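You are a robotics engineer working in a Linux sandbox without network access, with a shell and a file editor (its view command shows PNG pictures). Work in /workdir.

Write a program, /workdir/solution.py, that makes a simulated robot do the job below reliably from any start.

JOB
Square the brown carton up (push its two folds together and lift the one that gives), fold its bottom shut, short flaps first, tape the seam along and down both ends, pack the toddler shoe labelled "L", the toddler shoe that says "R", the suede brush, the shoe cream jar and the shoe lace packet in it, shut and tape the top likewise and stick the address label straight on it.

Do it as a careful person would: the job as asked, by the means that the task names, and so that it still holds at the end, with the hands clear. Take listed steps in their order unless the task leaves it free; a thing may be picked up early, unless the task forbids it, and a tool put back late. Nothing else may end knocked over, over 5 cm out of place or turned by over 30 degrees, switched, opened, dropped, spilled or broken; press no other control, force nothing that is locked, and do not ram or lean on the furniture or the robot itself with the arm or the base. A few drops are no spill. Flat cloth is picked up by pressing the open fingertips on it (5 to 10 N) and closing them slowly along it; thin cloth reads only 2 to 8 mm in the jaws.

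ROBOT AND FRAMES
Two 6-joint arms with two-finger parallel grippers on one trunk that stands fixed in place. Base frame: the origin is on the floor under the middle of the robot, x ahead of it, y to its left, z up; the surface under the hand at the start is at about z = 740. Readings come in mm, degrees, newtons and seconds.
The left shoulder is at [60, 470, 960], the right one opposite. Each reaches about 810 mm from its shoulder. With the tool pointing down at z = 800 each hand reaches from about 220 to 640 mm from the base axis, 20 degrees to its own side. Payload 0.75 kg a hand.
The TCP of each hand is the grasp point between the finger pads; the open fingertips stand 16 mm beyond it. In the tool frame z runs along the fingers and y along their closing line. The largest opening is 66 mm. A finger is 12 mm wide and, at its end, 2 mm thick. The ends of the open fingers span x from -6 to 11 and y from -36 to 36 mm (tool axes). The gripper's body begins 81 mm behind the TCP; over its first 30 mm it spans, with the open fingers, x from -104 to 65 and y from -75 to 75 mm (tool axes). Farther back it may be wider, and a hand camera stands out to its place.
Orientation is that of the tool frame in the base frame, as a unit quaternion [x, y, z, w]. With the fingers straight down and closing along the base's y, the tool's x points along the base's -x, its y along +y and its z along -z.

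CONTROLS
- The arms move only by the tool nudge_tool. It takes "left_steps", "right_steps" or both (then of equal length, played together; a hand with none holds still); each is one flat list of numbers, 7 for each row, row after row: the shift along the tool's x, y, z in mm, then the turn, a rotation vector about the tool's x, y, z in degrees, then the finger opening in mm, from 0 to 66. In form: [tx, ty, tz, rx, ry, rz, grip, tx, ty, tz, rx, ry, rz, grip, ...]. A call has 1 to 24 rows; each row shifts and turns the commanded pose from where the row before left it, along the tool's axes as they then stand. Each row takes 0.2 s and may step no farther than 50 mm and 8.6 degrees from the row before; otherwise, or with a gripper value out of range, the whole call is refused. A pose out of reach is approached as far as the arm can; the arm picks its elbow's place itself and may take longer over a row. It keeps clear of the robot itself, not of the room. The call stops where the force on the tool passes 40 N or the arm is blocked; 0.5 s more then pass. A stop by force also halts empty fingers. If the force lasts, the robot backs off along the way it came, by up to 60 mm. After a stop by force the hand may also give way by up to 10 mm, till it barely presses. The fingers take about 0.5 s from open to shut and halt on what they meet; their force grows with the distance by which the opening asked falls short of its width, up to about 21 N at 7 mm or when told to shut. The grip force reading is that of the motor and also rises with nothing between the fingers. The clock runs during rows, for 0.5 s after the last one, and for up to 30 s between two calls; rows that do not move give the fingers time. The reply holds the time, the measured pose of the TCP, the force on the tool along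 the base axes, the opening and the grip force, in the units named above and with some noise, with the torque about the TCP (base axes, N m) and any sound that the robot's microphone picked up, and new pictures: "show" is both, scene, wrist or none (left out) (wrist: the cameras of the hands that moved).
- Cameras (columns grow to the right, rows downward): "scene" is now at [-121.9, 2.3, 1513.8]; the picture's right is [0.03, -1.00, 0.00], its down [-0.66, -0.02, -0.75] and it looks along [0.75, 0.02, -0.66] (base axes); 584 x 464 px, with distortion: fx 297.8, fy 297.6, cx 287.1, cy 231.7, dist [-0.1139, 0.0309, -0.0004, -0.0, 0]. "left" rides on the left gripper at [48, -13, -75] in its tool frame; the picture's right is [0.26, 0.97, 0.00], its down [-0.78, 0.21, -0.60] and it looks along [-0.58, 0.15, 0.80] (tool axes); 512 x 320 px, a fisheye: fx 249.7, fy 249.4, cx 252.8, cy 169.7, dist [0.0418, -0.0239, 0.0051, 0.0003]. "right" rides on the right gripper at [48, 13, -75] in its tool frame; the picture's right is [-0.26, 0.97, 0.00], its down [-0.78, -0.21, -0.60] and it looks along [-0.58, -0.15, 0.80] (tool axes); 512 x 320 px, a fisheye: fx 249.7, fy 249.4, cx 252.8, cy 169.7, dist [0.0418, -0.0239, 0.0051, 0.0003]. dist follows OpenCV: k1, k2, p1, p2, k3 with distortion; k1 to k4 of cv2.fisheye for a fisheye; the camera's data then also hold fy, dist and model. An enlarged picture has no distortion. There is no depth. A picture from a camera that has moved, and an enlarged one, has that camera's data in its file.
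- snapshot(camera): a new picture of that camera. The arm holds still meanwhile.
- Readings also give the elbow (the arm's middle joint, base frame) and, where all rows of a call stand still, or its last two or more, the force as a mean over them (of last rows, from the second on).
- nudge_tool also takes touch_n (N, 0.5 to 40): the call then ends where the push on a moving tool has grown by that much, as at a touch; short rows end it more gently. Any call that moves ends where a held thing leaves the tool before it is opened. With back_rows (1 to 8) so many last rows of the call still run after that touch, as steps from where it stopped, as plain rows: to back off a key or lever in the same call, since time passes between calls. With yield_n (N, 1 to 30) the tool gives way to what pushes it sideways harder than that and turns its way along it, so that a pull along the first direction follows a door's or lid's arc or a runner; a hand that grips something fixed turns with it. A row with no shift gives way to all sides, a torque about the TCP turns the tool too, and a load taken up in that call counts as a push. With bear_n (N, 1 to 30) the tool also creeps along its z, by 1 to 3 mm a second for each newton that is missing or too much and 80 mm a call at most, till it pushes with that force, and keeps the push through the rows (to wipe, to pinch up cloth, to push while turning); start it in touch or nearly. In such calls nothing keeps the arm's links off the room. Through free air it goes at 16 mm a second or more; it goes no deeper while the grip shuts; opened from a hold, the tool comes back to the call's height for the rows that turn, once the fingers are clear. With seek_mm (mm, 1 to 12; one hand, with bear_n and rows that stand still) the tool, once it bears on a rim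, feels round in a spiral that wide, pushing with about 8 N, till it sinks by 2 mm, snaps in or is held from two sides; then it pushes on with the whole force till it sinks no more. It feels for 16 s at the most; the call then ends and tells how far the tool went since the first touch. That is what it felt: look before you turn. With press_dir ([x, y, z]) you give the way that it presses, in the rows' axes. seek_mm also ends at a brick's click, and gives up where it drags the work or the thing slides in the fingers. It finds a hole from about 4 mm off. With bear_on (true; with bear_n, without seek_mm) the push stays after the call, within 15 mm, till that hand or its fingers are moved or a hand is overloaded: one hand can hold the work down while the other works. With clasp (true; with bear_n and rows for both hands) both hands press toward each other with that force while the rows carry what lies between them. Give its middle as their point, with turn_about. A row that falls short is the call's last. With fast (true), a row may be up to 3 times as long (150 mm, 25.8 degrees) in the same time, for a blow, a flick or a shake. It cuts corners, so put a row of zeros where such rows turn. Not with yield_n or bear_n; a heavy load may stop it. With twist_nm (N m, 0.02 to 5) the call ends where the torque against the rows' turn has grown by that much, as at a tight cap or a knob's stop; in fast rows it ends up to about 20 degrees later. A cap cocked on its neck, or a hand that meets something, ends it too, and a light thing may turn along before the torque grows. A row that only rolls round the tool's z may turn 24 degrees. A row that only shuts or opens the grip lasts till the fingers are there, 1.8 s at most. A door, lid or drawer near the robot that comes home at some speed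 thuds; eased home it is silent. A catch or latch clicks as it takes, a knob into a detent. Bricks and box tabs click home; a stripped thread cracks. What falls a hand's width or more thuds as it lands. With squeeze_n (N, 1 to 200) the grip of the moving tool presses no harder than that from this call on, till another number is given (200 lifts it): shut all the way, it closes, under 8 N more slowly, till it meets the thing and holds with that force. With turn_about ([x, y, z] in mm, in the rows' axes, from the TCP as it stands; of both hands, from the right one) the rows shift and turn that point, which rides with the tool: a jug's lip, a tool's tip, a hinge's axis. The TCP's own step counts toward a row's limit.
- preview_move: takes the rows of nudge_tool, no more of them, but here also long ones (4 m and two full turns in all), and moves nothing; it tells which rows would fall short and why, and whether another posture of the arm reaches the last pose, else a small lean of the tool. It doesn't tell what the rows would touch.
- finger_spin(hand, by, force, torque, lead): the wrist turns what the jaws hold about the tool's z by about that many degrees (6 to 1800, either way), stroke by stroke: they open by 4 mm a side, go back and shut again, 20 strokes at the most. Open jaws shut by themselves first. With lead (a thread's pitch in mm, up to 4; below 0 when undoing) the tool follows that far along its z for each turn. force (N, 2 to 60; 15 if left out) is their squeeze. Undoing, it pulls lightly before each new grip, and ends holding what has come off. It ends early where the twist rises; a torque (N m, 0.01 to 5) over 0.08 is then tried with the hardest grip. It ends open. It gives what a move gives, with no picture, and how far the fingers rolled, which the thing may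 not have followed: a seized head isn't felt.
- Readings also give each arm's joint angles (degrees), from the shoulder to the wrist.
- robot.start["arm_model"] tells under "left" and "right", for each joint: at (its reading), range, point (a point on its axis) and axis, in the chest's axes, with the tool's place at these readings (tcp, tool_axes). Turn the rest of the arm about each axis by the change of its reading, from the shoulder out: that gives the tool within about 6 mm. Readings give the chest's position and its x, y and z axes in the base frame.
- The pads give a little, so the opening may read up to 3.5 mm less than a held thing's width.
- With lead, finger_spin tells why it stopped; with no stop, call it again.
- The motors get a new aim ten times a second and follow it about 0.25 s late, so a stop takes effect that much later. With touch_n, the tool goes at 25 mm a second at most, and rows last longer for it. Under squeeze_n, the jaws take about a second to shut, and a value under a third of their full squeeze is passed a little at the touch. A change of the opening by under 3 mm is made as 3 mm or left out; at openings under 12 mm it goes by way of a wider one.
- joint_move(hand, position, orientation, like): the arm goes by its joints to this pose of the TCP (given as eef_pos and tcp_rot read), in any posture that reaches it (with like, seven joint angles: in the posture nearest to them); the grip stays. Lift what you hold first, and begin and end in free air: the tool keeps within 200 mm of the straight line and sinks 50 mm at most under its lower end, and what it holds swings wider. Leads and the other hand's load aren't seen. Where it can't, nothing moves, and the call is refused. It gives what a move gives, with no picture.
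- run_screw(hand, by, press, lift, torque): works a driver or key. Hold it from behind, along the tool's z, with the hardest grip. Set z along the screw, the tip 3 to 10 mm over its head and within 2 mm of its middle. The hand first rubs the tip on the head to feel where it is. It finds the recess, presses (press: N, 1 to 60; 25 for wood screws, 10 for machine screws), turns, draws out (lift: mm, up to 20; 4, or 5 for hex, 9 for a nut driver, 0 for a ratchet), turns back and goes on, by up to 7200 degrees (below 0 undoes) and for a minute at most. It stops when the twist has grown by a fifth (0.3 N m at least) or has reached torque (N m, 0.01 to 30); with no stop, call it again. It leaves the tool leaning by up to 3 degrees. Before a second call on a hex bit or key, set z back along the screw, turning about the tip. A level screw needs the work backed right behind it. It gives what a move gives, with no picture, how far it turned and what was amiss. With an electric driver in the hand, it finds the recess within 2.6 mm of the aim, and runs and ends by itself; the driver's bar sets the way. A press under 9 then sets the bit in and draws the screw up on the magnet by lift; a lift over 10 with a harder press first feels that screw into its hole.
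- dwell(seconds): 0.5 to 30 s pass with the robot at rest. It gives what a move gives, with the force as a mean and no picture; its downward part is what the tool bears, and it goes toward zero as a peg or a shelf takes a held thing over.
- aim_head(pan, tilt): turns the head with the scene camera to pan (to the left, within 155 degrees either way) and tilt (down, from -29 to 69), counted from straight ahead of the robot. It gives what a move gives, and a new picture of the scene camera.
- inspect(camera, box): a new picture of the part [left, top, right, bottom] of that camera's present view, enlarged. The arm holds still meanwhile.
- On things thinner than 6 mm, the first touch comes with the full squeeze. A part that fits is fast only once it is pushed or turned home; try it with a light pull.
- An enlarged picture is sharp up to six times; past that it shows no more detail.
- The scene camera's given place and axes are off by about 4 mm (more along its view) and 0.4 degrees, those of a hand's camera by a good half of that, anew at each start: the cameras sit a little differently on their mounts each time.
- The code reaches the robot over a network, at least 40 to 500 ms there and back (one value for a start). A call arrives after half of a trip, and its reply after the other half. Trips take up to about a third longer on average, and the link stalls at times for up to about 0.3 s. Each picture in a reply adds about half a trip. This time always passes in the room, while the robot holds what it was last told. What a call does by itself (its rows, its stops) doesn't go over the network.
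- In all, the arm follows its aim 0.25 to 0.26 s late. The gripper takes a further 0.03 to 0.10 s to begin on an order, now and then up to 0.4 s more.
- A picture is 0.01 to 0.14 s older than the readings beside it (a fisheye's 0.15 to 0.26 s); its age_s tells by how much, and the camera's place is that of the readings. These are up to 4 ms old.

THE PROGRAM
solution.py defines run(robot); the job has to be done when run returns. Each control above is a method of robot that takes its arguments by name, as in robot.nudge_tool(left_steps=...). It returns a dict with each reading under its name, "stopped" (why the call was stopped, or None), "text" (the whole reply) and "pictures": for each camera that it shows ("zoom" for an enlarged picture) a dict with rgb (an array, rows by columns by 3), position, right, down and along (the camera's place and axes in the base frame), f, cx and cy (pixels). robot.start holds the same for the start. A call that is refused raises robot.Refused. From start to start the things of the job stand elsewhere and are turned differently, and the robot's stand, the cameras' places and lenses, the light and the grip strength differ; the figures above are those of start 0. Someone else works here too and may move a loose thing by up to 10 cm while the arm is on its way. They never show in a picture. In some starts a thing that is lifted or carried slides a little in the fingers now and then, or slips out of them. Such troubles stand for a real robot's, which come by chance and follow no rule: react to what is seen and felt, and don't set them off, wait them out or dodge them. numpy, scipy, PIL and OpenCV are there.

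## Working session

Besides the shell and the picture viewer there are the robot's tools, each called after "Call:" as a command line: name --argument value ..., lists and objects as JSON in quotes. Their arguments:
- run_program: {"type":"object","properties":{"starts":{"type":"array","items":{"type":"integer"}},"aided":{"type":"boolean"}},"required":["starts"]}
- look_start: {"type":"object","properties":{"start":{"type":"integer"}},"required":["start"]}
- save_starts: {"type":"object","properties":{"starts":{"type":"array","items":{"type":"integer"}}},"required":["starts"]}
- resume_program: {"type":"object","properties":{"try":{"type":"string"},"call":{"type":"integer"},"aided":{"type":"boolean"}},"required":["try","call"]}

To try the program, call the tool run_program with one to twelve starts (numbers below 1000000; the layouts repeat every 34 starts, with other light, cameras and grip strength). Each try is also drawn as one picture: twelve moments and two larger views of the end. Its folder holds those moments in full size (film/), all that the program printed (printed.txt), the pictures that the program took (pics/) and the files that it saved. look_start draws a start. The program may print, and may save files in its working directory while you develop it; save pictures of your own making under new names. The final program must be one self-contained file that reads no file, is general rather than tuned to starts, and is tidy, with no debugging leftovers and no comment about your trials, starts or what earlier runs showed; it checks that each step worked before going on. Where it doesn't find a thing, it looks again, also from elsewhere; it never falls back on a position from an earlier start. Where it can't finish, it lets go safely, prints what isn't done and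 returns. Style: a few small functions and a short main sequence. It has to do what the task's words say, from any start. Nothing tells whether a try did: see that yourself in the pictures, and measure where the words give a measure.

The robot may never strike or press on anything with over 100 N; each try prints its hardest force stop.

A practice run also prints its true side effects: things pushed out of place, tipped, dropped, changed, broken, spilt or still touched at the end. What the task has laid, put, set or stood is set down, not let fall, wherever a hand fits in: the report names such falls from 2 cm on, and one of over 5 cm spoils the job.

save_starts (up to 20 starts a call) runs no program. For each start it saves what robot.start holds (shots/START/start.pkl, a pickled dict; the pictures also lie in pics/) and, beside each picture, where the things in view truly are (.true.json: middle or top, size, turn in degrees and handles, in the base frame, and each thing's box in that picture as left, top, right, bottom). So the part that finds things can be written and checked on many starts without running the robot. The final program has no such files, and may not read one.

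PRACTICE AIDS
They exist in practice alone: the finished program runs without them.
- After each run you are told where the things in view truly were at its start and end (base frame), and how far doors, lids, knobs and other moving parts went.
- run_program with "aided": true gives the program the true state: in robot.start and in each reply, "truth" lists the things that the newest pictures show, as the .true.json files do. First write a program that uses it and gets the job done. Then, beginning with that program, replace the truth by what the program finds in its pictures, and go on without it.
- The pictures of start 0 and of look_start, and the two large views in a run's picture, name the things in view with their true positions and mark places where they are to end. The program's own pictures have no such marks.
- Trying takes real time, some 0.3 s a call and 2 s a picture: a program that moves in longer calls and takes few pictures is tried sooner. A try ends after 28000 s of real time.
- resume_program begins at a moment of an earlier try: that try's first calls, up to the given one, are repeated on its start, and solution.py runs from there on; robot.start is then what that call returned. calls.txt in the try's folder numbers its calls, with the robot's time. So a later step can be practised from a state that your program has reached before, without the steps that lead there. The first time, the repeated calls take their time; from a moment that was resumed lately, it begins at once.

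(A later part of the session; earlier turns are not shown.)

```bash
cd /workdir; cat src/a_kin.py src/b_rig.py
```

```text
"""Squares a flat carton up, shuts and tapes its bottom, packs it, shuts and tapes its top and labels it.

Lengths are in mm and angles in degrees; a pose is a 4 x 4 matrix in the base frame.
"""
from contextlib import contextmanager, suppress
from copy import copy
from functools import cache
from itertools import product

import cv2
import numpy as np
from scipy.ndimage import map_coordinates
from scipy.spatial.transform import Rotation


class Trouble(Exception):
    """A step did not go as it should."""


def expect(holds, otherwise):
    if not holds:
        raise Trouble(otherwise)


@contextmanager
def or_else(undo):
    """Undoes a step that meets trouble, as far as that can be done."""
    try:
        yield
    except Trouble:
        with suppress(Trouble):
            undo()
        raise


# ---------------------------------------------------------------- geometry

TABLE = 740.0
AHEAD, LEFT, UP = np.eye(3)


def vec(*a):
    return np.array(a, float)


def size(v):
    return float(np.linalg.norm(v))


def sin(degrees):
    return np.sin(np.radians(degrees))


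def cos(degrees):
    return np.cos(np.radians(degrees))


def wrap(degrees, period=360):
    return (degrees + period / 2) % period - period / 2


def bearing(v):
    return np.degrees(np.arctan2(v[1], v[0]))


def from_rotvec(v):
    return cv2.Rodrigues(np.radians(np.asarray(v, float)))[0]


def rotvec(m):
    return Rotation.from_matrix(m).as_rotvec(degrees=True)


def pose(p=(0, 0, 0), r=None):
    t = np.eye(4)
    t[:3, 3] = p
    if r is not None:
        t[:3, :3] = r
    return t


def move_by(x=0, y=0, z=0):
    return pose((x, y, z))


def turn(axis, degrees):
    return pose(r=from_rotvec(axis * degrees))


def spot(x, y, yaw, height=0):
    return pose((x, y, TABLE + height)) @ turn(UP, yaw)


def yaw_of(t):
    return bearing(t[:3, 0])


def inv(t):
    return pose(-t[:3, :3].T @ t[:3, 3], t[:3, :3].T)


def at(t, p):
    return np.asarray(p, float) @ t[:3, :3].T + t[:3, 3]


def shifted(t, d):
    return pose(t[:3, 3] + d, t[:3, :3])


def raised(t, d):
    return shifted(t, UP * d)


def back(t, d):
    return t @ move_by(z=-d)


def gap(a, b):
    return size(a[:3, 3] - b[:3, 3])


def twist(a, b):
    return rotvec(a[:3, :3].T @ b[:3, :3])


def blend(a, b, s):
    return pose(a[:3, 3] + s * (b[:3, 3] - a[:3, 3]), a[:3, :3] @ from_rotvec(s * twist(a, b)))


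def densely(poses, n=3):
    return [blend(a, b, s) for a, b in zip(poses, poses[1:]) for s in np.arange(n) / n] + [poses[-1]]


def point(tip, az, el, roll=0):
    """The TCP pose with the fingertips at tip, pointing to azimuth az and el below the level.

    At roll 0 the fingers close level and the hand camera is underneath."""
    return back(pose(tip) @ turn(UP, az) @ turn(LEFT, el + 90) @ turn(UP, roll), 16)


def box(frame, low, high):
    low, high = vec(*low), vec(*high)
    return frame @ pose((low + high) / 2), abs(high - low) / 2


def shell(low, high, step=28):
    """Points on the faces of a box."""
    grid = [np.linspace(a, b, 2 + int(abs(b - a) / step)) for a, b in zip(low, high)]
    points = np.array(list(product(*grid)))
    return points[((points == low) | (points == high)).any(1)]


def distance(points, boxes):
    """The least distance of any of the points from any of the boxes, below zero inside one."""
    frames, halves = map(np.array, zip(*boxes))
    d = np.abs((points - frames[:, None, :3, 3]) @ frames[:, :3, :3]) - halves[:, None]
    return float((np.linalg.norm(np.maximum(d, 0), axis=2) + np.minimum(d.max(2), 0)).min())


# ---------------------------------------------------------------- the arms' build

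SIDE = {'left': 1, 'right': -1}
UPPER, FORE, HAND, BEND = 305.9, 300.0, 200.0, 11.31
LIMITS = np.array([[-175, -104, 2, -175, -105, -175], [175, 70, 178, 175, 126, 175]], float)
GRIPPER = [((-22, -75, -108), (22, 75, -81)), ((20, -26, -100), (65, 26, -70)), ((-105, -23, -150), (-20, 23, -98)),
           ((-30, -32, -225), (30, 32, -108))]
GRIPPER_POINTS = np.vstack([shell(*part) for part in GRIPPER])
STAND = box(pose(), (-300, -620, 800), (195, 620, 833))
FIXTURES = [STAND, box(pose(), (-300, -2000, 600), (2000, 2000, TABLE)), box(pose(), (-280, -60, 800), (-90, 60, 1600))]


def finger_points(side, width):
    return np.vstack([np.linspace((6 * x, side * (width / 2 + 2 * y), 16), (22 * x, side * (width / 2 + 28 * y), -65), 6)
                      for x in (-1, 1) for y in (0, 1)])


@cache
def hand_points(width):
    return np.vstack([GRIPPER_POINTS, finger_points(1, width), finger_points(-1, width)])


def shoulder(side):
    return vec(60, 470 * side, 960)


def arm_frames(side, q):
    """The frames after each joint, and the TCP last."""
    links = [pose(shoulder(side)), pose(), move_by(UPPER * sin(BEND), 0, UPPER * cos(BEND)), pose(), move_by(z=FORE), pose()]
    frames, t = [], pose()
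    for link, axis, angle in zip(links, (-side * UP, LEFT, LEFT, -side * UP, LEFT, -side * UP), q):
        t = t @ link @ turn(axis, angle)
        frames.append(t)
    return frames + [t @ move_by(z=HAND)]


def torques(side, frames, where, force):
    """What a force at that place in the tool frame does to each joint, in N m."""
    hinges = [-side * f[:3, 2] if i in (0, 3, 5) else f[:3, 1] for i, f in enumerate(frames[:6])]
    return (hinges * np.cross([at(frames[6], where) - f[:3, 3] for f in frames[:6]], force)).sum(1) / 1000


def arm_boxes(side, q, width=66):
    f = arm_frames(side, q)
    fingers = [((-12, -width / 2 - 12, -25), (12, width / 2 + 12, 16)), ((-22, -width / 2 - 28, -81), (22, width / 2 + 28, -25))]
    return [box(f[0], (-110, -80, -130), (80, 80, 40)), box(f[1], (-30, -35, 0), (85, 35, 320)),
            box(f[2], (-35, -45, -30), (35, 45, FORE))] + [box(f[6], *part) for part in GRIPPER + fingers]


def postures(side, t):
    """The joint angles (elbow up, wrist either way) that give the TCP pose t."""
    w = t[:3, 3] - HAND * t[:3, 2] - shoulder(side)
    d = size(w)
    if not 100 < d < UPPER + FORE - 0.5:
        return []
    q1 = -side * bearing(w)
    q2 = bearing((w[2], size(w[:2]))) - np.degrees(np.arccos((UPPER ** 2 + d * d - FORE ** 2) / (2 * UPPER * d))) - BEND
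    q3 = BEND + np.degrees(np.arccos((d * d - UPPER ** 2 - FORE ** 2) / (2 * UPPER * FORE)))
    m = (turn(UP, -side * q1) @ turn(LEFT, q2 + q3)).T @ t
    q5 = np.degrees(np.arccos(np.clip(m[2, 2], -1, 1)))
    return [vec(q1, q2, q3, -side * bearing(s * m[:2, 2]), s * q5, -side * bearing((-s * m[2, 0], s * m[2, 1]))) for s in (1, -1)]


def nearest(qs, near):
    return min((near + wrap(q - near) for q in qs), key=lambda q: np.abs(q - near).sum())


def joint_room(q):
    return float(np.min(np.minimum(q - LIMITS[0], LIMITS[1] - q)))


def tracks(side, path):
    """For each wrist posture: the least room to a limit or a singular posture along the path, and its joint angles."""
    choices = [postures(side, t) for t in path]
    found = []
    for track in np.unwrap(choices, axis=0, period=360).transpose(1, 0, 2) if all(choices) else []:
        jump = np.abs(np.diff(track, axis=0, prepend=track[:1])).max()
        found.append((min(joint_room(track), track[:, 2].min() - 35, np.abs(track[:, 4]).min() - 5, 90 - jump), track))
    return found


def room(side, path):
    return max((r for r, _ in tracks(side, path)), default=-99)


# ---------------------------------------------------------------- moving the arms

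class Arm:
    """One arm: what it reads, what it was told, and how its true pose differs from the reading."""

    def __init__(self, hand, reply):
        self.hand, self.side = hand, SIDE[hand]
        self.zero, self.shift, self.mount = np.zeros(6), np.zeros(3), pose()
        self.drag, self.trim = np.zeros(6), np.zeros(6)
        self.grip, self.burden, self.cargo = 66.0, np.zeros(4), np.zeros((0, 3))
        self.read(reply)
        self.rebase()

    def read(self, reply):
        self.raw = pose(reply[self.hand + '_eef_pos'], Rotation.from_quat(reply[self.hand + '_tcp_rot']).as_matrix())
        self.joints = np.delete(reply[self.hand + '_joint angles'], 2)
        self.width = reply[self.hand + '_gripper_width']

    def rebase(self):
        self.sent, self.aim, self.q = self.raw, self.tcp, self.joints.copy()

    def error(self, q):
        """What turns a pose as read at the joint angles q into the true one."""
        return shifted(arm_frames(self.side, q + self.zero)[-1], self.shift) @ inv(arm_frames(self.side, q)[-1])

    @property
    def tcp(self):
        return self.error(self.joints) @ self.raw

    def solve(self, t):
        qs = [q - self.zero for q in postures(self.side, shifted(t, -self.shift))]
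        if not qs or joint_room(nearest(qs, self.q)) < 0:
            raise Trouble(f'a place is out of reach of the {self.hand} arm')
        return nearest(qs, self.q)

    def whirls(self, t):
        """Whether the step to t turns a joint too far for one row, as it does near a straight wrist."""
        return np.abs(self.solve(t) - self.q).max() > 16 and gap(self.aim, t) + size(twist(self.aim, t)) > 0.5

    def lead(self, t):
        """The pose to ask for so that the soft joints, with their friction and load, come to rest at t."""
        q = self.solve(t)
        self.drag = np.clip(self.drag + (q - self.q) / 0.4, -1, 1)
        self.trim = self.trim * np.exp(-np.abs(q - self.q).max() / 15)
        self.q, self.aim = q, t
        f = arm_frames(self.side, q)
        held = torques(self.side, f, self.burden[:3], -UP * self.burden[3])
        load = held[1] + sum(m * size(f[i][:2, 3] - f[0][:2, 3]) for i, m in ((2, 0.0085), (4, 0.0060), (6, 0.0045)))
        friction = vec(0.13, 0.58 + 0.09 * load, 0.42 + 0.15 * held[2], 0.05, 0.3, 0.15)
        sag = vec(0, 0.28 + 0.18 * load, 0.25, 0, 0.05, 0) + held * vec(0, 0.06, 0.25, 1.2, 1.1, 5.5)
        return arm_frames(self.side, q - sag + friction * self.drag + self.trim)[-1]

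    def pushing(self, t, force, where=(0, 0, 16)):
        """The pose to aim at so that the hand, held up at t, pushes with that force."""
        q = self.solve(t) + self.zero
        give = torques(self.side, arm_frames(self.side, q), where, force) * vec(0.3, 0.15, 0.2, 0.8, 0.6, 3.5)
        return shifted(arm_frames(self.side, q + give)[-1], self.shift)

    def rows_to(self, goal, n):
        rows = []
        for k in range(n, 0, -1):
            step = blend(self.sent, goal, 1 / k)
            rows.append([*(inv(self.sent) @ step)[:3, 3], *twist(self.sent, step), self.grip])
            self.sent = step
        return np.round(rows, 4).tolist()

    def clearance(self, q, blocks):
        f = arm_frames(self.side, q + self.zero)
        hand = at(f[6], np.vstack([hand_points(self.grip), self.cargo]))
        forearm = np.linspace(f[2][:3, 3], f[4][:3, 3], 7)
        return min(distance(hand, blocks + arm_boxes(self.side, q)[:2]), distance(forearm, blocks) - 45)


def route(arm, goal, blocks):
    """Joint angles to pass through, in straight lines of joint space, so that the arm keeps clear of the blocks."""
    reach = vec(9, 9, 7, 3, 4, 2)
    span = lambda a, b: size((a - b) * reach)
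    ends = [(q, arm.clearance(q, blocks) - 4) for q in (arm.joints, goal)]

    def free(a, b):
        way = np.linspace(a, b, 2 + int(span(a, b) / 25))
        way = np.random.default_rng(0).permutation(way)
        return all(arm.clearance(q, blocks) > min(35, *(c + 0.12 * span(q, e) for e, c in ends)) for q in way)

    if free(arm.joints, goal):
        return [goal]
    rng, trees = np.random.default_rng(1), ([[arm.joints]], [[goal]])
    for n in range(600):
        via = arm.joints + rng.uniform() * (goal - arm.joints) + rng.normal(0, 60 + n, 6) / reach
        via = np.clip(via, LIMITS[0] + vec(12, 12, 43, 12, 12, 12), LIMITS[1] - vec(12, 12, 40, 12, 12, 12))
        ways = [min(tree, key=lambda way: span(way[-1], via)) + [via] for tree in trees]
        joined = [free(*way[-2:]) for way in ways]
        if all(joined):
            return ways[0][1:] + ways[1][-2::-1]
        for tree, way, ok in zip(trees, ways, joined):
            tree += [way] * ok
    raise Trouble(f'the {arm.hand} arm finds no free way')


class Rig:
    """The robot, with what is known of the things on the table."""

    def __init__(self, robot):
        self.robot = robot
        self.arms = {hand: Arm(hand, robot.start) for hand in SIDE}
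        self.left, self.right = self.arms.values()
        self.head_mount, self.overview, self.heard = pose(), None, ''
        self.blocks, self.places, self.packed = {}, {}, []
        self.carton = self.leaflet = self.work = self.gun_home = self.hold = self.holder = None
        self.fails = 0

    @contextmanager
    def without(self, name):
        """Leaves that thing out of what is in the way."""
        kept = self.blocks.pop(name, [])
        try:
            yield
        finally:
            self.blocks.setdefault(name, kept)

    def call(self, control, **args):
        try:
            reply = getattr(self.robot, control)(**args)
        except self.robot.Refused as refusal:
            raise Trouble(f'{control} was refused: {refusal}')
        if 'left_eef_pos' in reply:
            for arm in self.arms.values():
                arm.read(reply)
        self.heard += str(reply.get('heard') or '')
        if reply.get('stopped'):
            for arm in self.arms.values():
                arm.rebase()
            raise Trouble(reply['stopped'])
        return reply

    def move(self, speed=150, spin=40, grip=None, rest=0, **paths):
        """Leads one hand or both through poses; grip is one opening or one for each hand."""
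        paths = {self.arms[hand]: [p] if isinstance(p, np.ndarray) else p for hand, p in paths.items()}
        for arm in paths if grip is not None else []:
            arm.grip = grip[arm.hand] if isinstance(grip, dict) else grip
        steps = [[arm.aim for arm in paths]]
        for k in range(max(map(len, paths.values()))):
            legs = [(a, p[min(k, len(p) - 1)]) for a, p in zip(steps[-1], paths.values())]
            n = 1 + int(max(max(gap(a, b) / min(speed / 5, 35), size(twist(a, b)) / min(spin / 5, 6.5)) for a, b in legs) - 1e-6)
            steps += [[blend(a, b, (i + 1) / n) for a, b in legs] for i in range(n)]
        rows, steps = {arm.hand + '_steps': [] for arm in paths}, steps[1:] + steps[-1:] * rest
        try:
            while steps:
                if any(arm.whirls(t) for arm, t in zip(paths, steps[0])):
                    steps.insert(0, [blend(arm.aim, t, 0.5) for arm, t in zip(paths, steps[0])])
                    continue
                goals = {arm: arm.lead(t) for arm, t in zip(paths, steps.pop(0))}
                n = 1 + int(max(max(gap(arm.sent, t) / 48, size(twist(arm.sent, t)) / 8.4) for arm, t in goals.items()))
                for arm, t in goals.items():
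                    rows[arm.hand + '_steps'] += arm.rows_to(t, n)
        except Trouble:
            for arm in paths:
                self.swing(arm.hand, arm.joints)
            raise
        for k in range(0, len(next(iter(rows.values()))), 24):
            self.call('nudge_tool', **{name: sum(r[k:k + 24], []) for name, r in rows.items()})

    def settle(self, *hands, tries=2):
        """Takes out what is left between aim and pose in free air."""
        for _ in range(tries):
            off = [arm for arm in map(self.arms.get, hands) if gap(arm.tcp, arm.aim) > 1.5]
            for arm in off:
                arm.trim = arm.trim + np.clip(0.9 * (arm.q - arm.solve(arm.tcp)), -2, 2)
            if off:
                self.move(rest=1, **{arm.hand: arm.aim for arm in off})

    def jaws(self, hand, width):
        self.move(grip=width, rest=2, **{hand: self.arms[hand].aim})
        return self.arms[hand].width

    def swing(self, hand, q):
        arm = self.arms[hand]
        arm.q, arm.trim, arm.drag = q, np.zeros(6), np.sign(np.round(q - arm.joints))
        arm.sent = arm.lead(shifted(arm_frames(arm.side, q + arm.zero)[-1], arm.shift))
        self.call('joint_move', hand=hand, position=arm.sent[:3, 3].tolist(), like=np.insert(q, 2, 0).tolist(),
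                  orientation=Rotation.from_matrix(arm.sent[:3, :3]).as_quat().tolist())

    def obstacles(self, hand):
        other = self.right if hand == 'left' else self.left
        return FIXTURES + sum(self.blocks.values(), []) + arm_boxes(other.side, other.joints + other.zero, other.width)

    def go(self, hand, path, grip=None):
        """Takes the hand round all that is known to the start of the path, in the posture that suits the whole path."""
        arm = self.arms[hand]
        found = [(r, track[0] - arm.zero, track) for r, track in tracks(arm.side, [shifted(t, -arm.shift) for t in path])]
        if not found:
            raise Trouble(f'a place is out of reach of the {hand} arm')
        _, goal, _ = min(found, key=lambda f: np.abs(f[1] - arm.joints).max() + np.abs(f[2][:, 3]).mean() + 30 * max(0, 12 - f[0]))
        start = arm.joints
        for via in route(arm, goal, self.obstacles(hand)):
            for q in straight_parts(arm.side, start, via):
                self.swing(hand, q)
            start = via
        if grip is not None:
            arm.grip = grip

    def park(self, *hands):
        for hand in hands:
            self.go(hand, [point((300, 490 * SIDE[hand], 1060), 0, 80)])

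    def snap(self, hand):
        arm = self.arms[hand]
        view = View(self.call('nudge_tool', show='wrist', **{hand + '_steps': [0] * 6 + [arm.grip]})['pictures'][hand])
        view.pose = arm.error(arm.joints) @ view.given @ arm.mount
        hide_fingers(view, arm.side, arm.width)
        return view

    def zoom(self, centre, half):
        """The scene camera's view of what lies within half of centre."""
        high, wide = self.overview.rgb.shape[:2]
        reach = min(half * self.overview.f[1] / size(centre - self.overview.pose[:3, 3]), high / 2 - 1) * vec(wide / high, 1)
        middle = np.clip(self.overview.project(centre)[0], reach, (wide, high) - reach)
        view = View(self.call('inspect', camera='scene', box=[int(v) for v in (*middle - reach, *middle + reach)])['pictures']['zoom'])
        view.pose = view.given @ self.head_mount
        for arm in self.arms.values():
            for frame, half in arm_boxes(arm.side, arm.joints + arm.zero, arm.width):
                view.hide(at(frame, shell(-half - 4, half + 4, 999)))
        return view


def straight_parts(side, a, b):
    """Splits a joint move till the tool keeps near the straight line of each part, as joint_move demands."""
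    way = np.array([arm_frames(side, q)[-1][:3, 3] for q in np.linspace(a, b, 7)])
    if np.linalg.norm(way - np.linspace(way[0], way[-1], 7), axis=1).max() < 150 and way[:, 2].min() > way[[0, -1], 2].min() - 30:
        return [b]
    return straight_parts(side, a, (a + b) / 2) + straight_parts(side, (a + b) / 2, b)
```

```bash
cd /workdir; cat src/c_view.py src/d_cal.py src/e_things.py
```

```text
# ---------------------------------------------------------------- pictures

class View:
    """A picture with its camera's model."""

    def __init__(self, picture):
        self.rgb = np.ascontiguousarray(picture['rgb'])
        self.f, self.c = vec(picture['f'], picture.get('fy', picture['f'])), vec(picture['cx'], picture['cy'])
        self.fisheye, self.dist = picture.get('model') == 'fisheye', vec(*picture.get('dist', np.zeros(5)))
        axes = Rotation.from_matrix(np.c_[picture['right'], picture['down'], picture['along']]).as_matrix()
        self.pose = self.given = pose(picture['position'], axes)
        self.hidden = np.zeros(self.rgb.shape[:2], np.uint8)

    def hide(self, points):
        """Marks what lies behind the hull of these points as not seen."""
        points = points[at(inv(self.pose), points)[:, 2] > 5]
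        if len(points) > 2:
            cv2.fillConvexPoly(self.hidden, cv2.convexHull(self.project(points).clip(-9999, 9999).astype(np.int32)), 1)

    def sample(self, image, pixels):
        """The image's values at these pixels; NaN where it shows nothing of the scene."""
        u, v = np.moveaxis(pixels, -1, 0)
        seen = map_coordinates(self.hidden, [v, u], order=0, cval=1) == 0
        return np.where(seen, map_coordinates(image, [v, u], order=1), np.nan)

    def project(self, points):
        p, k = at(inv(self.pose), np.atleast_2d(points)), self.dist
        if self.fisheye:
            r = np.hypot(p[:, 0], p[:, 1]) + 1e-9
            a = np.arctan2(r, p[:, 2])
            xy = p[:, :2] * (a * np.polyval([*k[3::-1], 1], np.minimum(a, 1.5) ** 2) / r)[:, None]
        else:
            x, y = (p[:, :2] / np.maximum(p[:, 2:], 1e-3)).T
            r2 = np.minimum(x * x + y * y, 4)
            g = np.polyval([k[4], k[1], k[0], 1], r2)
            xy = np.c_[x * g + 2 * k[2] * x * y + k[3] * (r2 + 2 * x * x), y * g + k[2] * (r2 + 2 * y * y) + 2 * k[3] * x * y]
        return xy * self.f + self.c

    def flat(self, image, frame, xs, ys):
        """An image of this view as it falls on the xy plane of frame: rows follow xs and columns ys."""
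        gx, gy = np.meshgrid(xs, ys, indexing='ij')
        u, v = self.project(at(frame, np.c_[gx.ravel(), gy.ravel(), np.zeros(gx.size)])).astype(np.float32).T
        return cv2.remap(image, u.reshape(gx.shape), v.reshape(gx.shape), cv2.INTER_LINEAR)

    def colour(self, hues, saturation, value, ramp=1e-3):
        """Where the hue (-60 to 300) lies in that range and saturation and value (0 to 1) are at least those."""
        h, s, v = cv2.split(cv2.cvtColor(cv2.GaussianBlur(self.rgb, (0, 0), 0.7).astype(np.float32) / 255, cv2.COLOR_RGB2HSV))
        h = (h + 60) % 360 - 60
        return np.clip((s - saturation) / ramp, 0, 1) * ((h >= hues[0]) & (h <= hues[1]) & (v >= value))


def likely_places(view, image, shape, window, yaws, step=4):
    """Poses within the window (x from, to, y from, to) where the image fills the shape's outline and not a ring round it, best first."""
    body = np.vstack(shape)
    level = move_by(z=TABLE + (body[:, 2].min() + body[:, 2].max()) / 2)
    eye = at(inv(level), view.pose[:3, 3]) - (np.mean(window[:2]), np.mean(window[2:]), 0)
    far = np.linalg.norm(body[:, :2], axis=1).max()
    ring = max(3, int(far / 7 / step))
    n = int((far + np.ptp(body[:, 2])) / step) + ring
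    xs, ys = (np.arange(low - n * step, high + n * step, step) for low, high in (window[:2], window[2:]))
    plan = view.flat(np.where(view.hidden, 0, image - 0.2).astype(np.float32), level, xs, ys)
    found = []
    for yaw in yaws:
        inside = np.zeros((2 * n + 1, 2 * n + 1), np.float32)
        for part in shape:
            rays = at(inv(level) @ spot(0, 0, yaw), part) - eye
            shadow = eye - rays * eye[2] / rays[:, 2:]
            cv2.fillConvexPoly(inside, cv2.convexHull((16 * (shadow[:, 1::-1] / step + n)).astype(np.int32)), 1, shift=4)
        round_it = cv2.dilate(inside, None, iterations=ring) - inside
        score = cv2.matchTemplate(plan, inside / inside.sum() - round_it / round_it.sum(), cv2.TM_CCORR)
        for _ in range(4):
            i, j = np.unravel_index(score.argmax(), score.shape)
            found.append((float(score[i, j]), spot(xs[i + n], ys[j + n], yaw)))
            cv2.circle(score, (int(j), int(i)), int(far / step), -1, -1)
    places = []
    for score, t in sorted(found, key=lambda f: -f[0]):
        if all(gap(t, other) > 0.7 * far for _, other in places):
            places.append((score, t))
    return places


def find_edges(view, image, points, outer, reach, least, either=False):
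    """Searches from the points toward the outer points and back, within reach mm, for where the image falls off most, or changes either way.

    Gives the pixels found, the directions across the edge, and which of the points have an edge."""
    pixels = view.project(points)
    across = view.project(outer[0]) - pixels
    along = view.project(outer[1]) - pixels
    normal = along[:, ::-1] * (1, -1) / np.linalg.norm(along, axis=1, keepdims=True)
    normal *= np.sign((normal * across).sum(1, keepdims=True))
    reach = np.maximum(reach * view.f[0] / np.linalg.norm(points - view.pose[:3, 3], axis=1), 1.5)[:, None]
    s = np.arange(-reach.max() - 2, reach.max() + 2.1, 0.5)
    profile = view.sample(image, pixels[:, None] + s[:, None] * normal[:, None])
    s, fall = s[2:-2], np.nan_to_num(profile[:, :-4] - profile[:, 4:])
    fall = abs(fall) if either else fall
    peak = (fall * np.clip(1 - 0.5 * (s / reach) ** 2, 0, None) * (abs(s) <= reach)).argmax(1)
    best = fall[np.arange(len(peak)), peak]
    weight = np.clip(fall - 0.6 * best[:, None], 0, None) * (abs(s - s[peak][:, None]) < 2.2) + 1e-9
    return pixels + normal * ((weight * s).sum(1) / weight.sum(1))[:, None], normal, best > least


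def misfit(view, points, edges):
    pixels, normal, found = edges
    return ((view.project(points) - pixels) * normal).sum(1)[found]


def improve(residual, z, noise, rounds=3):
    """Robust least squares from z on, for parameters that are scaled to be about 0 +- 1 beforehand."""
    for _ in range(rounds):
        r = residual(z)
        slope = np.array([(residual(z + 0.01 * d) - r) / 0.01 for d in np.eye(len(z))]).reshape(len(z), -1)
        weighted = slope / (noise ** 2 + 2 * r ** 2)
        z = z - np.linalg.solve(weighted @ slope.T + np.eye(len(z)), weighted @ r + z)
    return z


# ---------------------------------------------------------------- the flat carton, and what it tells of arms and cameras

CARD = (22, 48), 0.22, 0.3


def lens(side):
    """The hand camera in the tool frame."""
    return move_by(48, -13 * side, -75) @ turn(UP, 90 - 15 * side) @ turn(AHEAD, -36.7)


def hide_fingers(view, side, width):
    tool = view.pose @ inv(lens(side))
    for s in (1, -1):
        view.hide(at(tool, np.vstack([np.linspace((x * 9, s * (width / 2 + y * 5 - 3), 19), (x * 24, s * (width / 2 + y * 45 - 3), -75), 12)
                                      for x in (-1, 1) for y in (0, 1)])))


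def flat_box(flat):
    return box(flat, (-137, -290, 0), (137, 120, 14))


def flat_edges():
    """Points on the upper flaps' edges of the flat carton, the way out at each, and which of them belong to its outline."""
    rows = []
    for s in (1, -1):
        rows += [(s * 136.9, y, s, 0, 1) for y in np.linspace(-280, -60, 12)]
        rows += [(s * x, y, 0, out, outline) for x in np.linspace(60, 120, 5)
                 for y, out, outline in ((-287.1, -1, 1), (117.5, 1, 1), (-52.8, 1, 0), (-47.2, -1, 0))]
    rows += [(129.5, y, 1, 0, 2) for y in np.linspace(-40, 110, 8)] + [(-129.5, y, -1, 0, 2) for y in np.linspace(-40, 110, 8)]
    x, y, dx, dy, outline = np.transpose(rows)
    return np.c_[x, y, np.interp(y, (-50, 120), (13.7, 7.7))], np.c_[dx, dy, 0 * x], outline


def match_flat(view, flat, reach):
    points, out, outline = flat_edges()
    outer = at(flat, points + out), at(flat, points + np.cross(UP, out))
    clear = at(flat, points)[:, 0] > (215 if view.fisheye else 255)
    if reach > 6:
        pixels, normal, found = find_edges(view, cv2.GaussianBlur(view.colour(*CARD), (0, 0), 1), at(flat, points), outer, reach, 0.4)
        return pixels, normal, found & clear & (outline > 0)
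    pixels, normal, found = find_edges(view, cv2.GaussianBlur(view.rgb[..., 0] / 255, (0, 0), 0.6), at(flat, points), outer, reach, 0.07)
    return pixels, normal, found & clear & (outline < 2)


def calibrate(rig, flat, shots):
    """Fits the joints' zeros, the cameras' mounts and the flat carton's pose to pictures of it: (arm or None, joints, view)."""
    spread = np.r_[np.tile(np.r_[[0.5] * 3, [2.5] * 3, [1.5] * 6, [0.2] * 3], 2), 3, 3, 4, [0.3] * 3, 30, 30, 5]
    mount = lambda x: pose(x[:3], from_rotvec(x[3:]))
    home, points = vec(10, 0, 105, 0, 75, 0), flat_edges()[0]

    def apply(z):
        x = z * spread
        for arm, y in zip(rig.arms.values(), (x[:15], x[15:30])):
            arm.zero, arm.mount = y[:6], mount(y[9:])
            arm.shift = y[6:9] + (arm_frames(arm.side, home)[-1] - arm_frames(arm.side, home + y[:6])[-1])[:3, 3]
        rig.head_mount = mount(x[30:36])
        for arm, joints, view in shots:
            view.pose = arm.error(joints) @ view.given @ arm.mount if arm else view.given @ rig.head_mount
        return flat @ move_by(*x[36:38]) @ turn(UP, x[38])

    def residual(z):
        placed = at(apply(z), points)
        return np.concatenate([misfit(view, placed, e) for (_, _, view), e in zip(shots, edges)])

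    z = np.zeros(len(spread))
    for reach in (45, 25, 12, 5, 3, 2):
        edges = [match_flat(view, apply(z), reach) for _, _, view in shots]
        z = improve(residual, z, reach / 3)
    expect(np.median(abs(residual(z))) < 0.8, 'the pictures of the flat carton do not agree')
    return apply(z)


def peering(side, target, far, hand):
    """The hand, turned as it is, at the place from which its camera sees the target that far off, above the fingers."""
    return shifted(hand, target - at(hand @ lens(side), (0, -0.2 * far, far)))


def looking(side, target, far, az, el, roll):
    return peering(side, target, far, point((0, 0, 0), bearing(target - shoulder(side)) + az * side, el, roll * side))


class Flat:
    """Where the carton lies while it is flat: its frame is the middle of its front wall."""

    def __init__(self, place):
        self.place = place

    @property
    def frame(self):
        return self.place @ move_by(0, -85, 10)

    def boxes(self):
        return [flat_box(self.place)]

    def find(self, view, reach):
        """Fits it to the view, within reach of where it was, and notes how well it agrees: 1 at best."""
        x, y = self.place[:2, 3]
        outline, window = [prism(oblong(272, 405, 0, -85), 12)], (x - reach, x + reach, y - reach, y + reach)
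        self.agreement, guess = likely_places(view, view.colour(*CARD), outline, window, range(-39, 46, 3), 5)[0]
        placed, z = lambda z: guess @ move_by(*z[:2] * 20) @ turn(UP, z[2] * 5), np.zeros(3)
        for reach in (12, 8, 5, 3):
            edges = match_flat(view, placed(z), reach)
            z = improve(lambda z: misfit(view, at(placed(z), flat_edges()[0]), edges), z, reach / 3)
        self.place = placed(z)
        return self


def survey_flat(rig, flat):
    """Looks at the flat carton with all three cameras, from wrist postures that differ widely."""
    shots = [(None, None, rig.zoom(at(flat, (0, -85, 10)), 240))]
    for hand, side in SIDE.items():
        for az, el, roll in ((0, 88, 0), (-30, 70, 70), (10, 52, 140), (30, 70, -70), (-10, 52, -140)):
            poses = (looking(side, at(flat, (0, y * side - 85, 12)), 240, az, el - lower, roll) for y in (40, 90, 140) for lower in (0, 12, 24))
            for t in list(filter(lambda t: room(side, [t]) > 8 and t[2, 3] > 855, poses))[:1]:
                rig.go(hand, [t])
                shots.append((rig.arms[hand], rig.arms[hand].joints, rig.snap(hand)))
        rig.park(hand)
    return calibrate(rig, flat, shots)


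# ---------------------------------------------------------------- finding the loose things

def prism(outline, *heights):
    return np.array([(x, y, z) for x, y in outline for z in heights], float)


def circle(x, y, r):
    return [(x + r * cos(a), y + r * sin(a)) for a in range(0, 360, 15)]


def oblong(length, width, x=0, y=0):
    return list(product((x - length / 2, x + length / 2), (y - width / 2, y + width / 2)))


SOLE = [(x, s * y) for x, y in ((-63, 3), (-59, 11), (-49, 18), (-34, 21), (24, 26), (44, 23), (59, 16), (64, 3)) for s in (1, -1)]
UPPER_OF_SHOE = [(x, s * y, z) for x, y, z in ((-67, 5, 42), (-62, 13, 37), (-36, 20, 34), (9, 15, 45), (39, 23, 27), (61, 7, 28)) for s in (1, -1)]
SHAPES = {'shoe': [np.vstack([prism(SOLE, 1, 12), UPPER_OF_SHOE])],
          'brush': [np.vstack([prism(oblong(94, 33), 14, 27), prism(oblong(86, 26), 4)])],
          'jar': [prism(circle(0, 0, 26), 1, 38)],
          'packet': [prism(oblong(75, 40), 0, 22)],
          'gun': [prism(circle(37, 9, 55), 5, 52), prism(oblong(125, 19, -89.5, -17), 12, 45)],
          'label': [prism(oblong(114, 76), 75)]}


def stands_out(view, near):
    """How much each pixel differs from the grey table round that place: 0 for the table or a shadow, 1 for a thing."""
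    rgb = cv2.GaussianBlur(view.rgb, (0, 0), 0.6).astype(np.float32) + 8
    round_it = view.project(np.c_[near[:2] + shell((-130, -130, 0), (130, 130, 0), 12)[:, :2], np.full(1058, TABLE)])
    samples = np.array([view.sample(rgb[..., c], round_it) for c in range(3)]).T
    samples = samples[np.isfinite(samples[:, 0])]
    if len(samples) < 20:
        return np.zeros(rgb.shape[:2], np.float32)
    vivid = np.ptp(samples, axis=1) / samples.max(1) + samples.max(1) / 400
    ratio = rgb / np.median(samples[vivid <= np.percentile(vivid, 40)], axis=0).astype(np.float32)
    return np.tanh(1.6 * np.ptp(ratio, axis=2) + 0.7 * np.clip(ratio.mean(2) - 1.5, 0, None))


def silhouette(view, points, step=7):
    """Points along the outline that this convex body shows, with the way out and the way along at each."""
    eye, middle = view.pose[:3, 3], points.mean(0)
    rays = at(inv(pose(eye, Rotation.align_vectors([middle - eye], [UP])[0].as_matrix())), points)
    hull = points[cv2.convexHull((1000 * rays[:, :2] / rays[:, 2:]).astype(np.float32), returnPoints=False)[:, 0]]
    rows = [(a + (b - a) * s, (b - a) / size(b - a)) for a, b in zip(hull, np.roll(hull, -1, 0))
            for n in [1 + int(size(b - a) / step)] for s in (np.arange(n) + 0.5) / n]
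    on, along = np.array(rows).transpose(1, 0, 2)
    return on, (on + 0.05 * (on - middle), on + along)


def fit_outlines(view, parts, placed, z, reaches, step=7):
    """The pose placed(z) at which the outlines of the parts, (body, image), lie on the images' edges, and the share of them that does."""
    scale = view.f[0] / gap(view.pose, placed(z))
    for reach in reaches:
        outlines = [silhouette(view, at(placed(z), body), step) for body, _ in parts]
        edges = [find_edges(view, image, on, outer, reach, 0.18) for (_, image), (on, outer) in zip(parts, outlines)]
        own = [at(inv(placed(z)), on) for on, _ in outlines]
        residual = lambda z: np.concatenate([misfit(view, at(placed(z), p), e) for p, e in zip(own, edges)])
        z = improve(residual, z, scale * reach / 2.5, rounds=2)
    seen = sum(np.isfinite(view.sample(parts[0][1], view.project(on))).sum() for on, _ in outlines)
    return placed(z), (np.abs(residual(z)) < 2.5 * scale).sum() / max(seen, 0.6 * sum(map(len, own)))


def fit_shape(view, image, shape, guess):
    placed = lambda z: guess @ move_by(*z[:2] * 25) @ turn(UP, z[2] * 15)
    return fit_outlines(view, [(body, image) for body in shape], placed, np.zeros(3), (12, 7, 4, 3))


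def likeness(view, kind, near):
    """How much each pixel looks like a part of that kind of thing, and an image whose edges are its outline."""
    if kind == 'label':
        white, scale = cv2.GaussianBlur(view.rgb.min(2).astype(np.float32) / 255, (0, 0), 0.6), view.f[0] / size(near - view.pose[:3, 3])
        plain = cv2.morphologyEx(white, cv2.MORPH_CLOSE, np.ones((1 + 2 * int(4 * scale),) * 2))
        whitest = np.clip(1 - (cv2.dilate(plain, np.ones((1 + 2 * int(22 * scale),) * 2)) - plain) / 0.07, 0, 1)
        ink = np.tanh(cv2.GaussianBlur(plain - white, (0, 0), 4 * scale) / 0.04)
        return whitest * np.clip(2 * plain, 0, 1) + ink * np.clip(3 * plain - 1, 0, 1) / 2, 5 * plain
    apart = stands_out(view, near)
    red, teal = view.colour((-30, 17), 0.25, 0.1), view.colour((120, 220), 0.2, 0.1)
    if kind == 'gun':
        return np.maximum(view.colour((-30, 45), 0.25, 0.2), 0.6 * apart), apart + view.rgb[..., 0] / 255
    return {'jar': teal, 'packet': red}.get(kind, apart * (1 - red) * (1 - teal)), apart


def hollowness(view, shoe):
    """How much darker a shoe is in its opening than round its middle."""
    red = lambda low, high: np.nanmedian(np.r_[128, view.sample(view.rgb[..., 0] + 5.0, view.project(at(shoe, shell(low, high, 4))))])
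    return max(0, 1 - red((-42, -5, 37), (-10, 5, 38)) / red((8, -14, 30), (44, 14, 31)))


def find(view, kind, window):
    """What looks like things of that kind in the window, as (sureness, pose), the surest first."""
    like, edges = likeness(view, kind, vec(np.mean(window[:2]), np.mean(window[2:]), TABLE))
    yaws = {'jar': [0], 'gun': range(-60, 49, 6), 'label': range(-45, 46, 5)}.get(kind, range(0, 360 if kind == 'shoe' else 180, 12))
    found = []
    for fill, guess in likely_places(view, like, SHAPES[kind], window, yaws)[:5]:
        fits = [fit_shape(view, edges, SHAPES[kind], guess @ turn(UP, a)) for a in ((0, 180) if kind == 'shoe' else (0,))]
        place, share = max(fits, key=lambda f: hollowness(view, f[0]))
        found.append((fill * share * (2 * hollowness(view, place) ** 2 if kind == 'shoe' else 1), place))
    found.sort(key=lambda f: -f[0])
    return [f for n, f in enumerate(found) if all(gap(f[1], other) > 45 for _, other in found[:n])]


def find_placard(view):
    """The foot of the leaflet that stands at the back of the table."""
    foot = [prism([(0, -215), (0, 215), (130, 250), (130, -250)], 0)]
    return likely_places(view, stands_out(view, vec(600, 0, TABLE)), foot, (560, 860, -200, 260), range(-20, 21, 2), 5)[0][1]
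```

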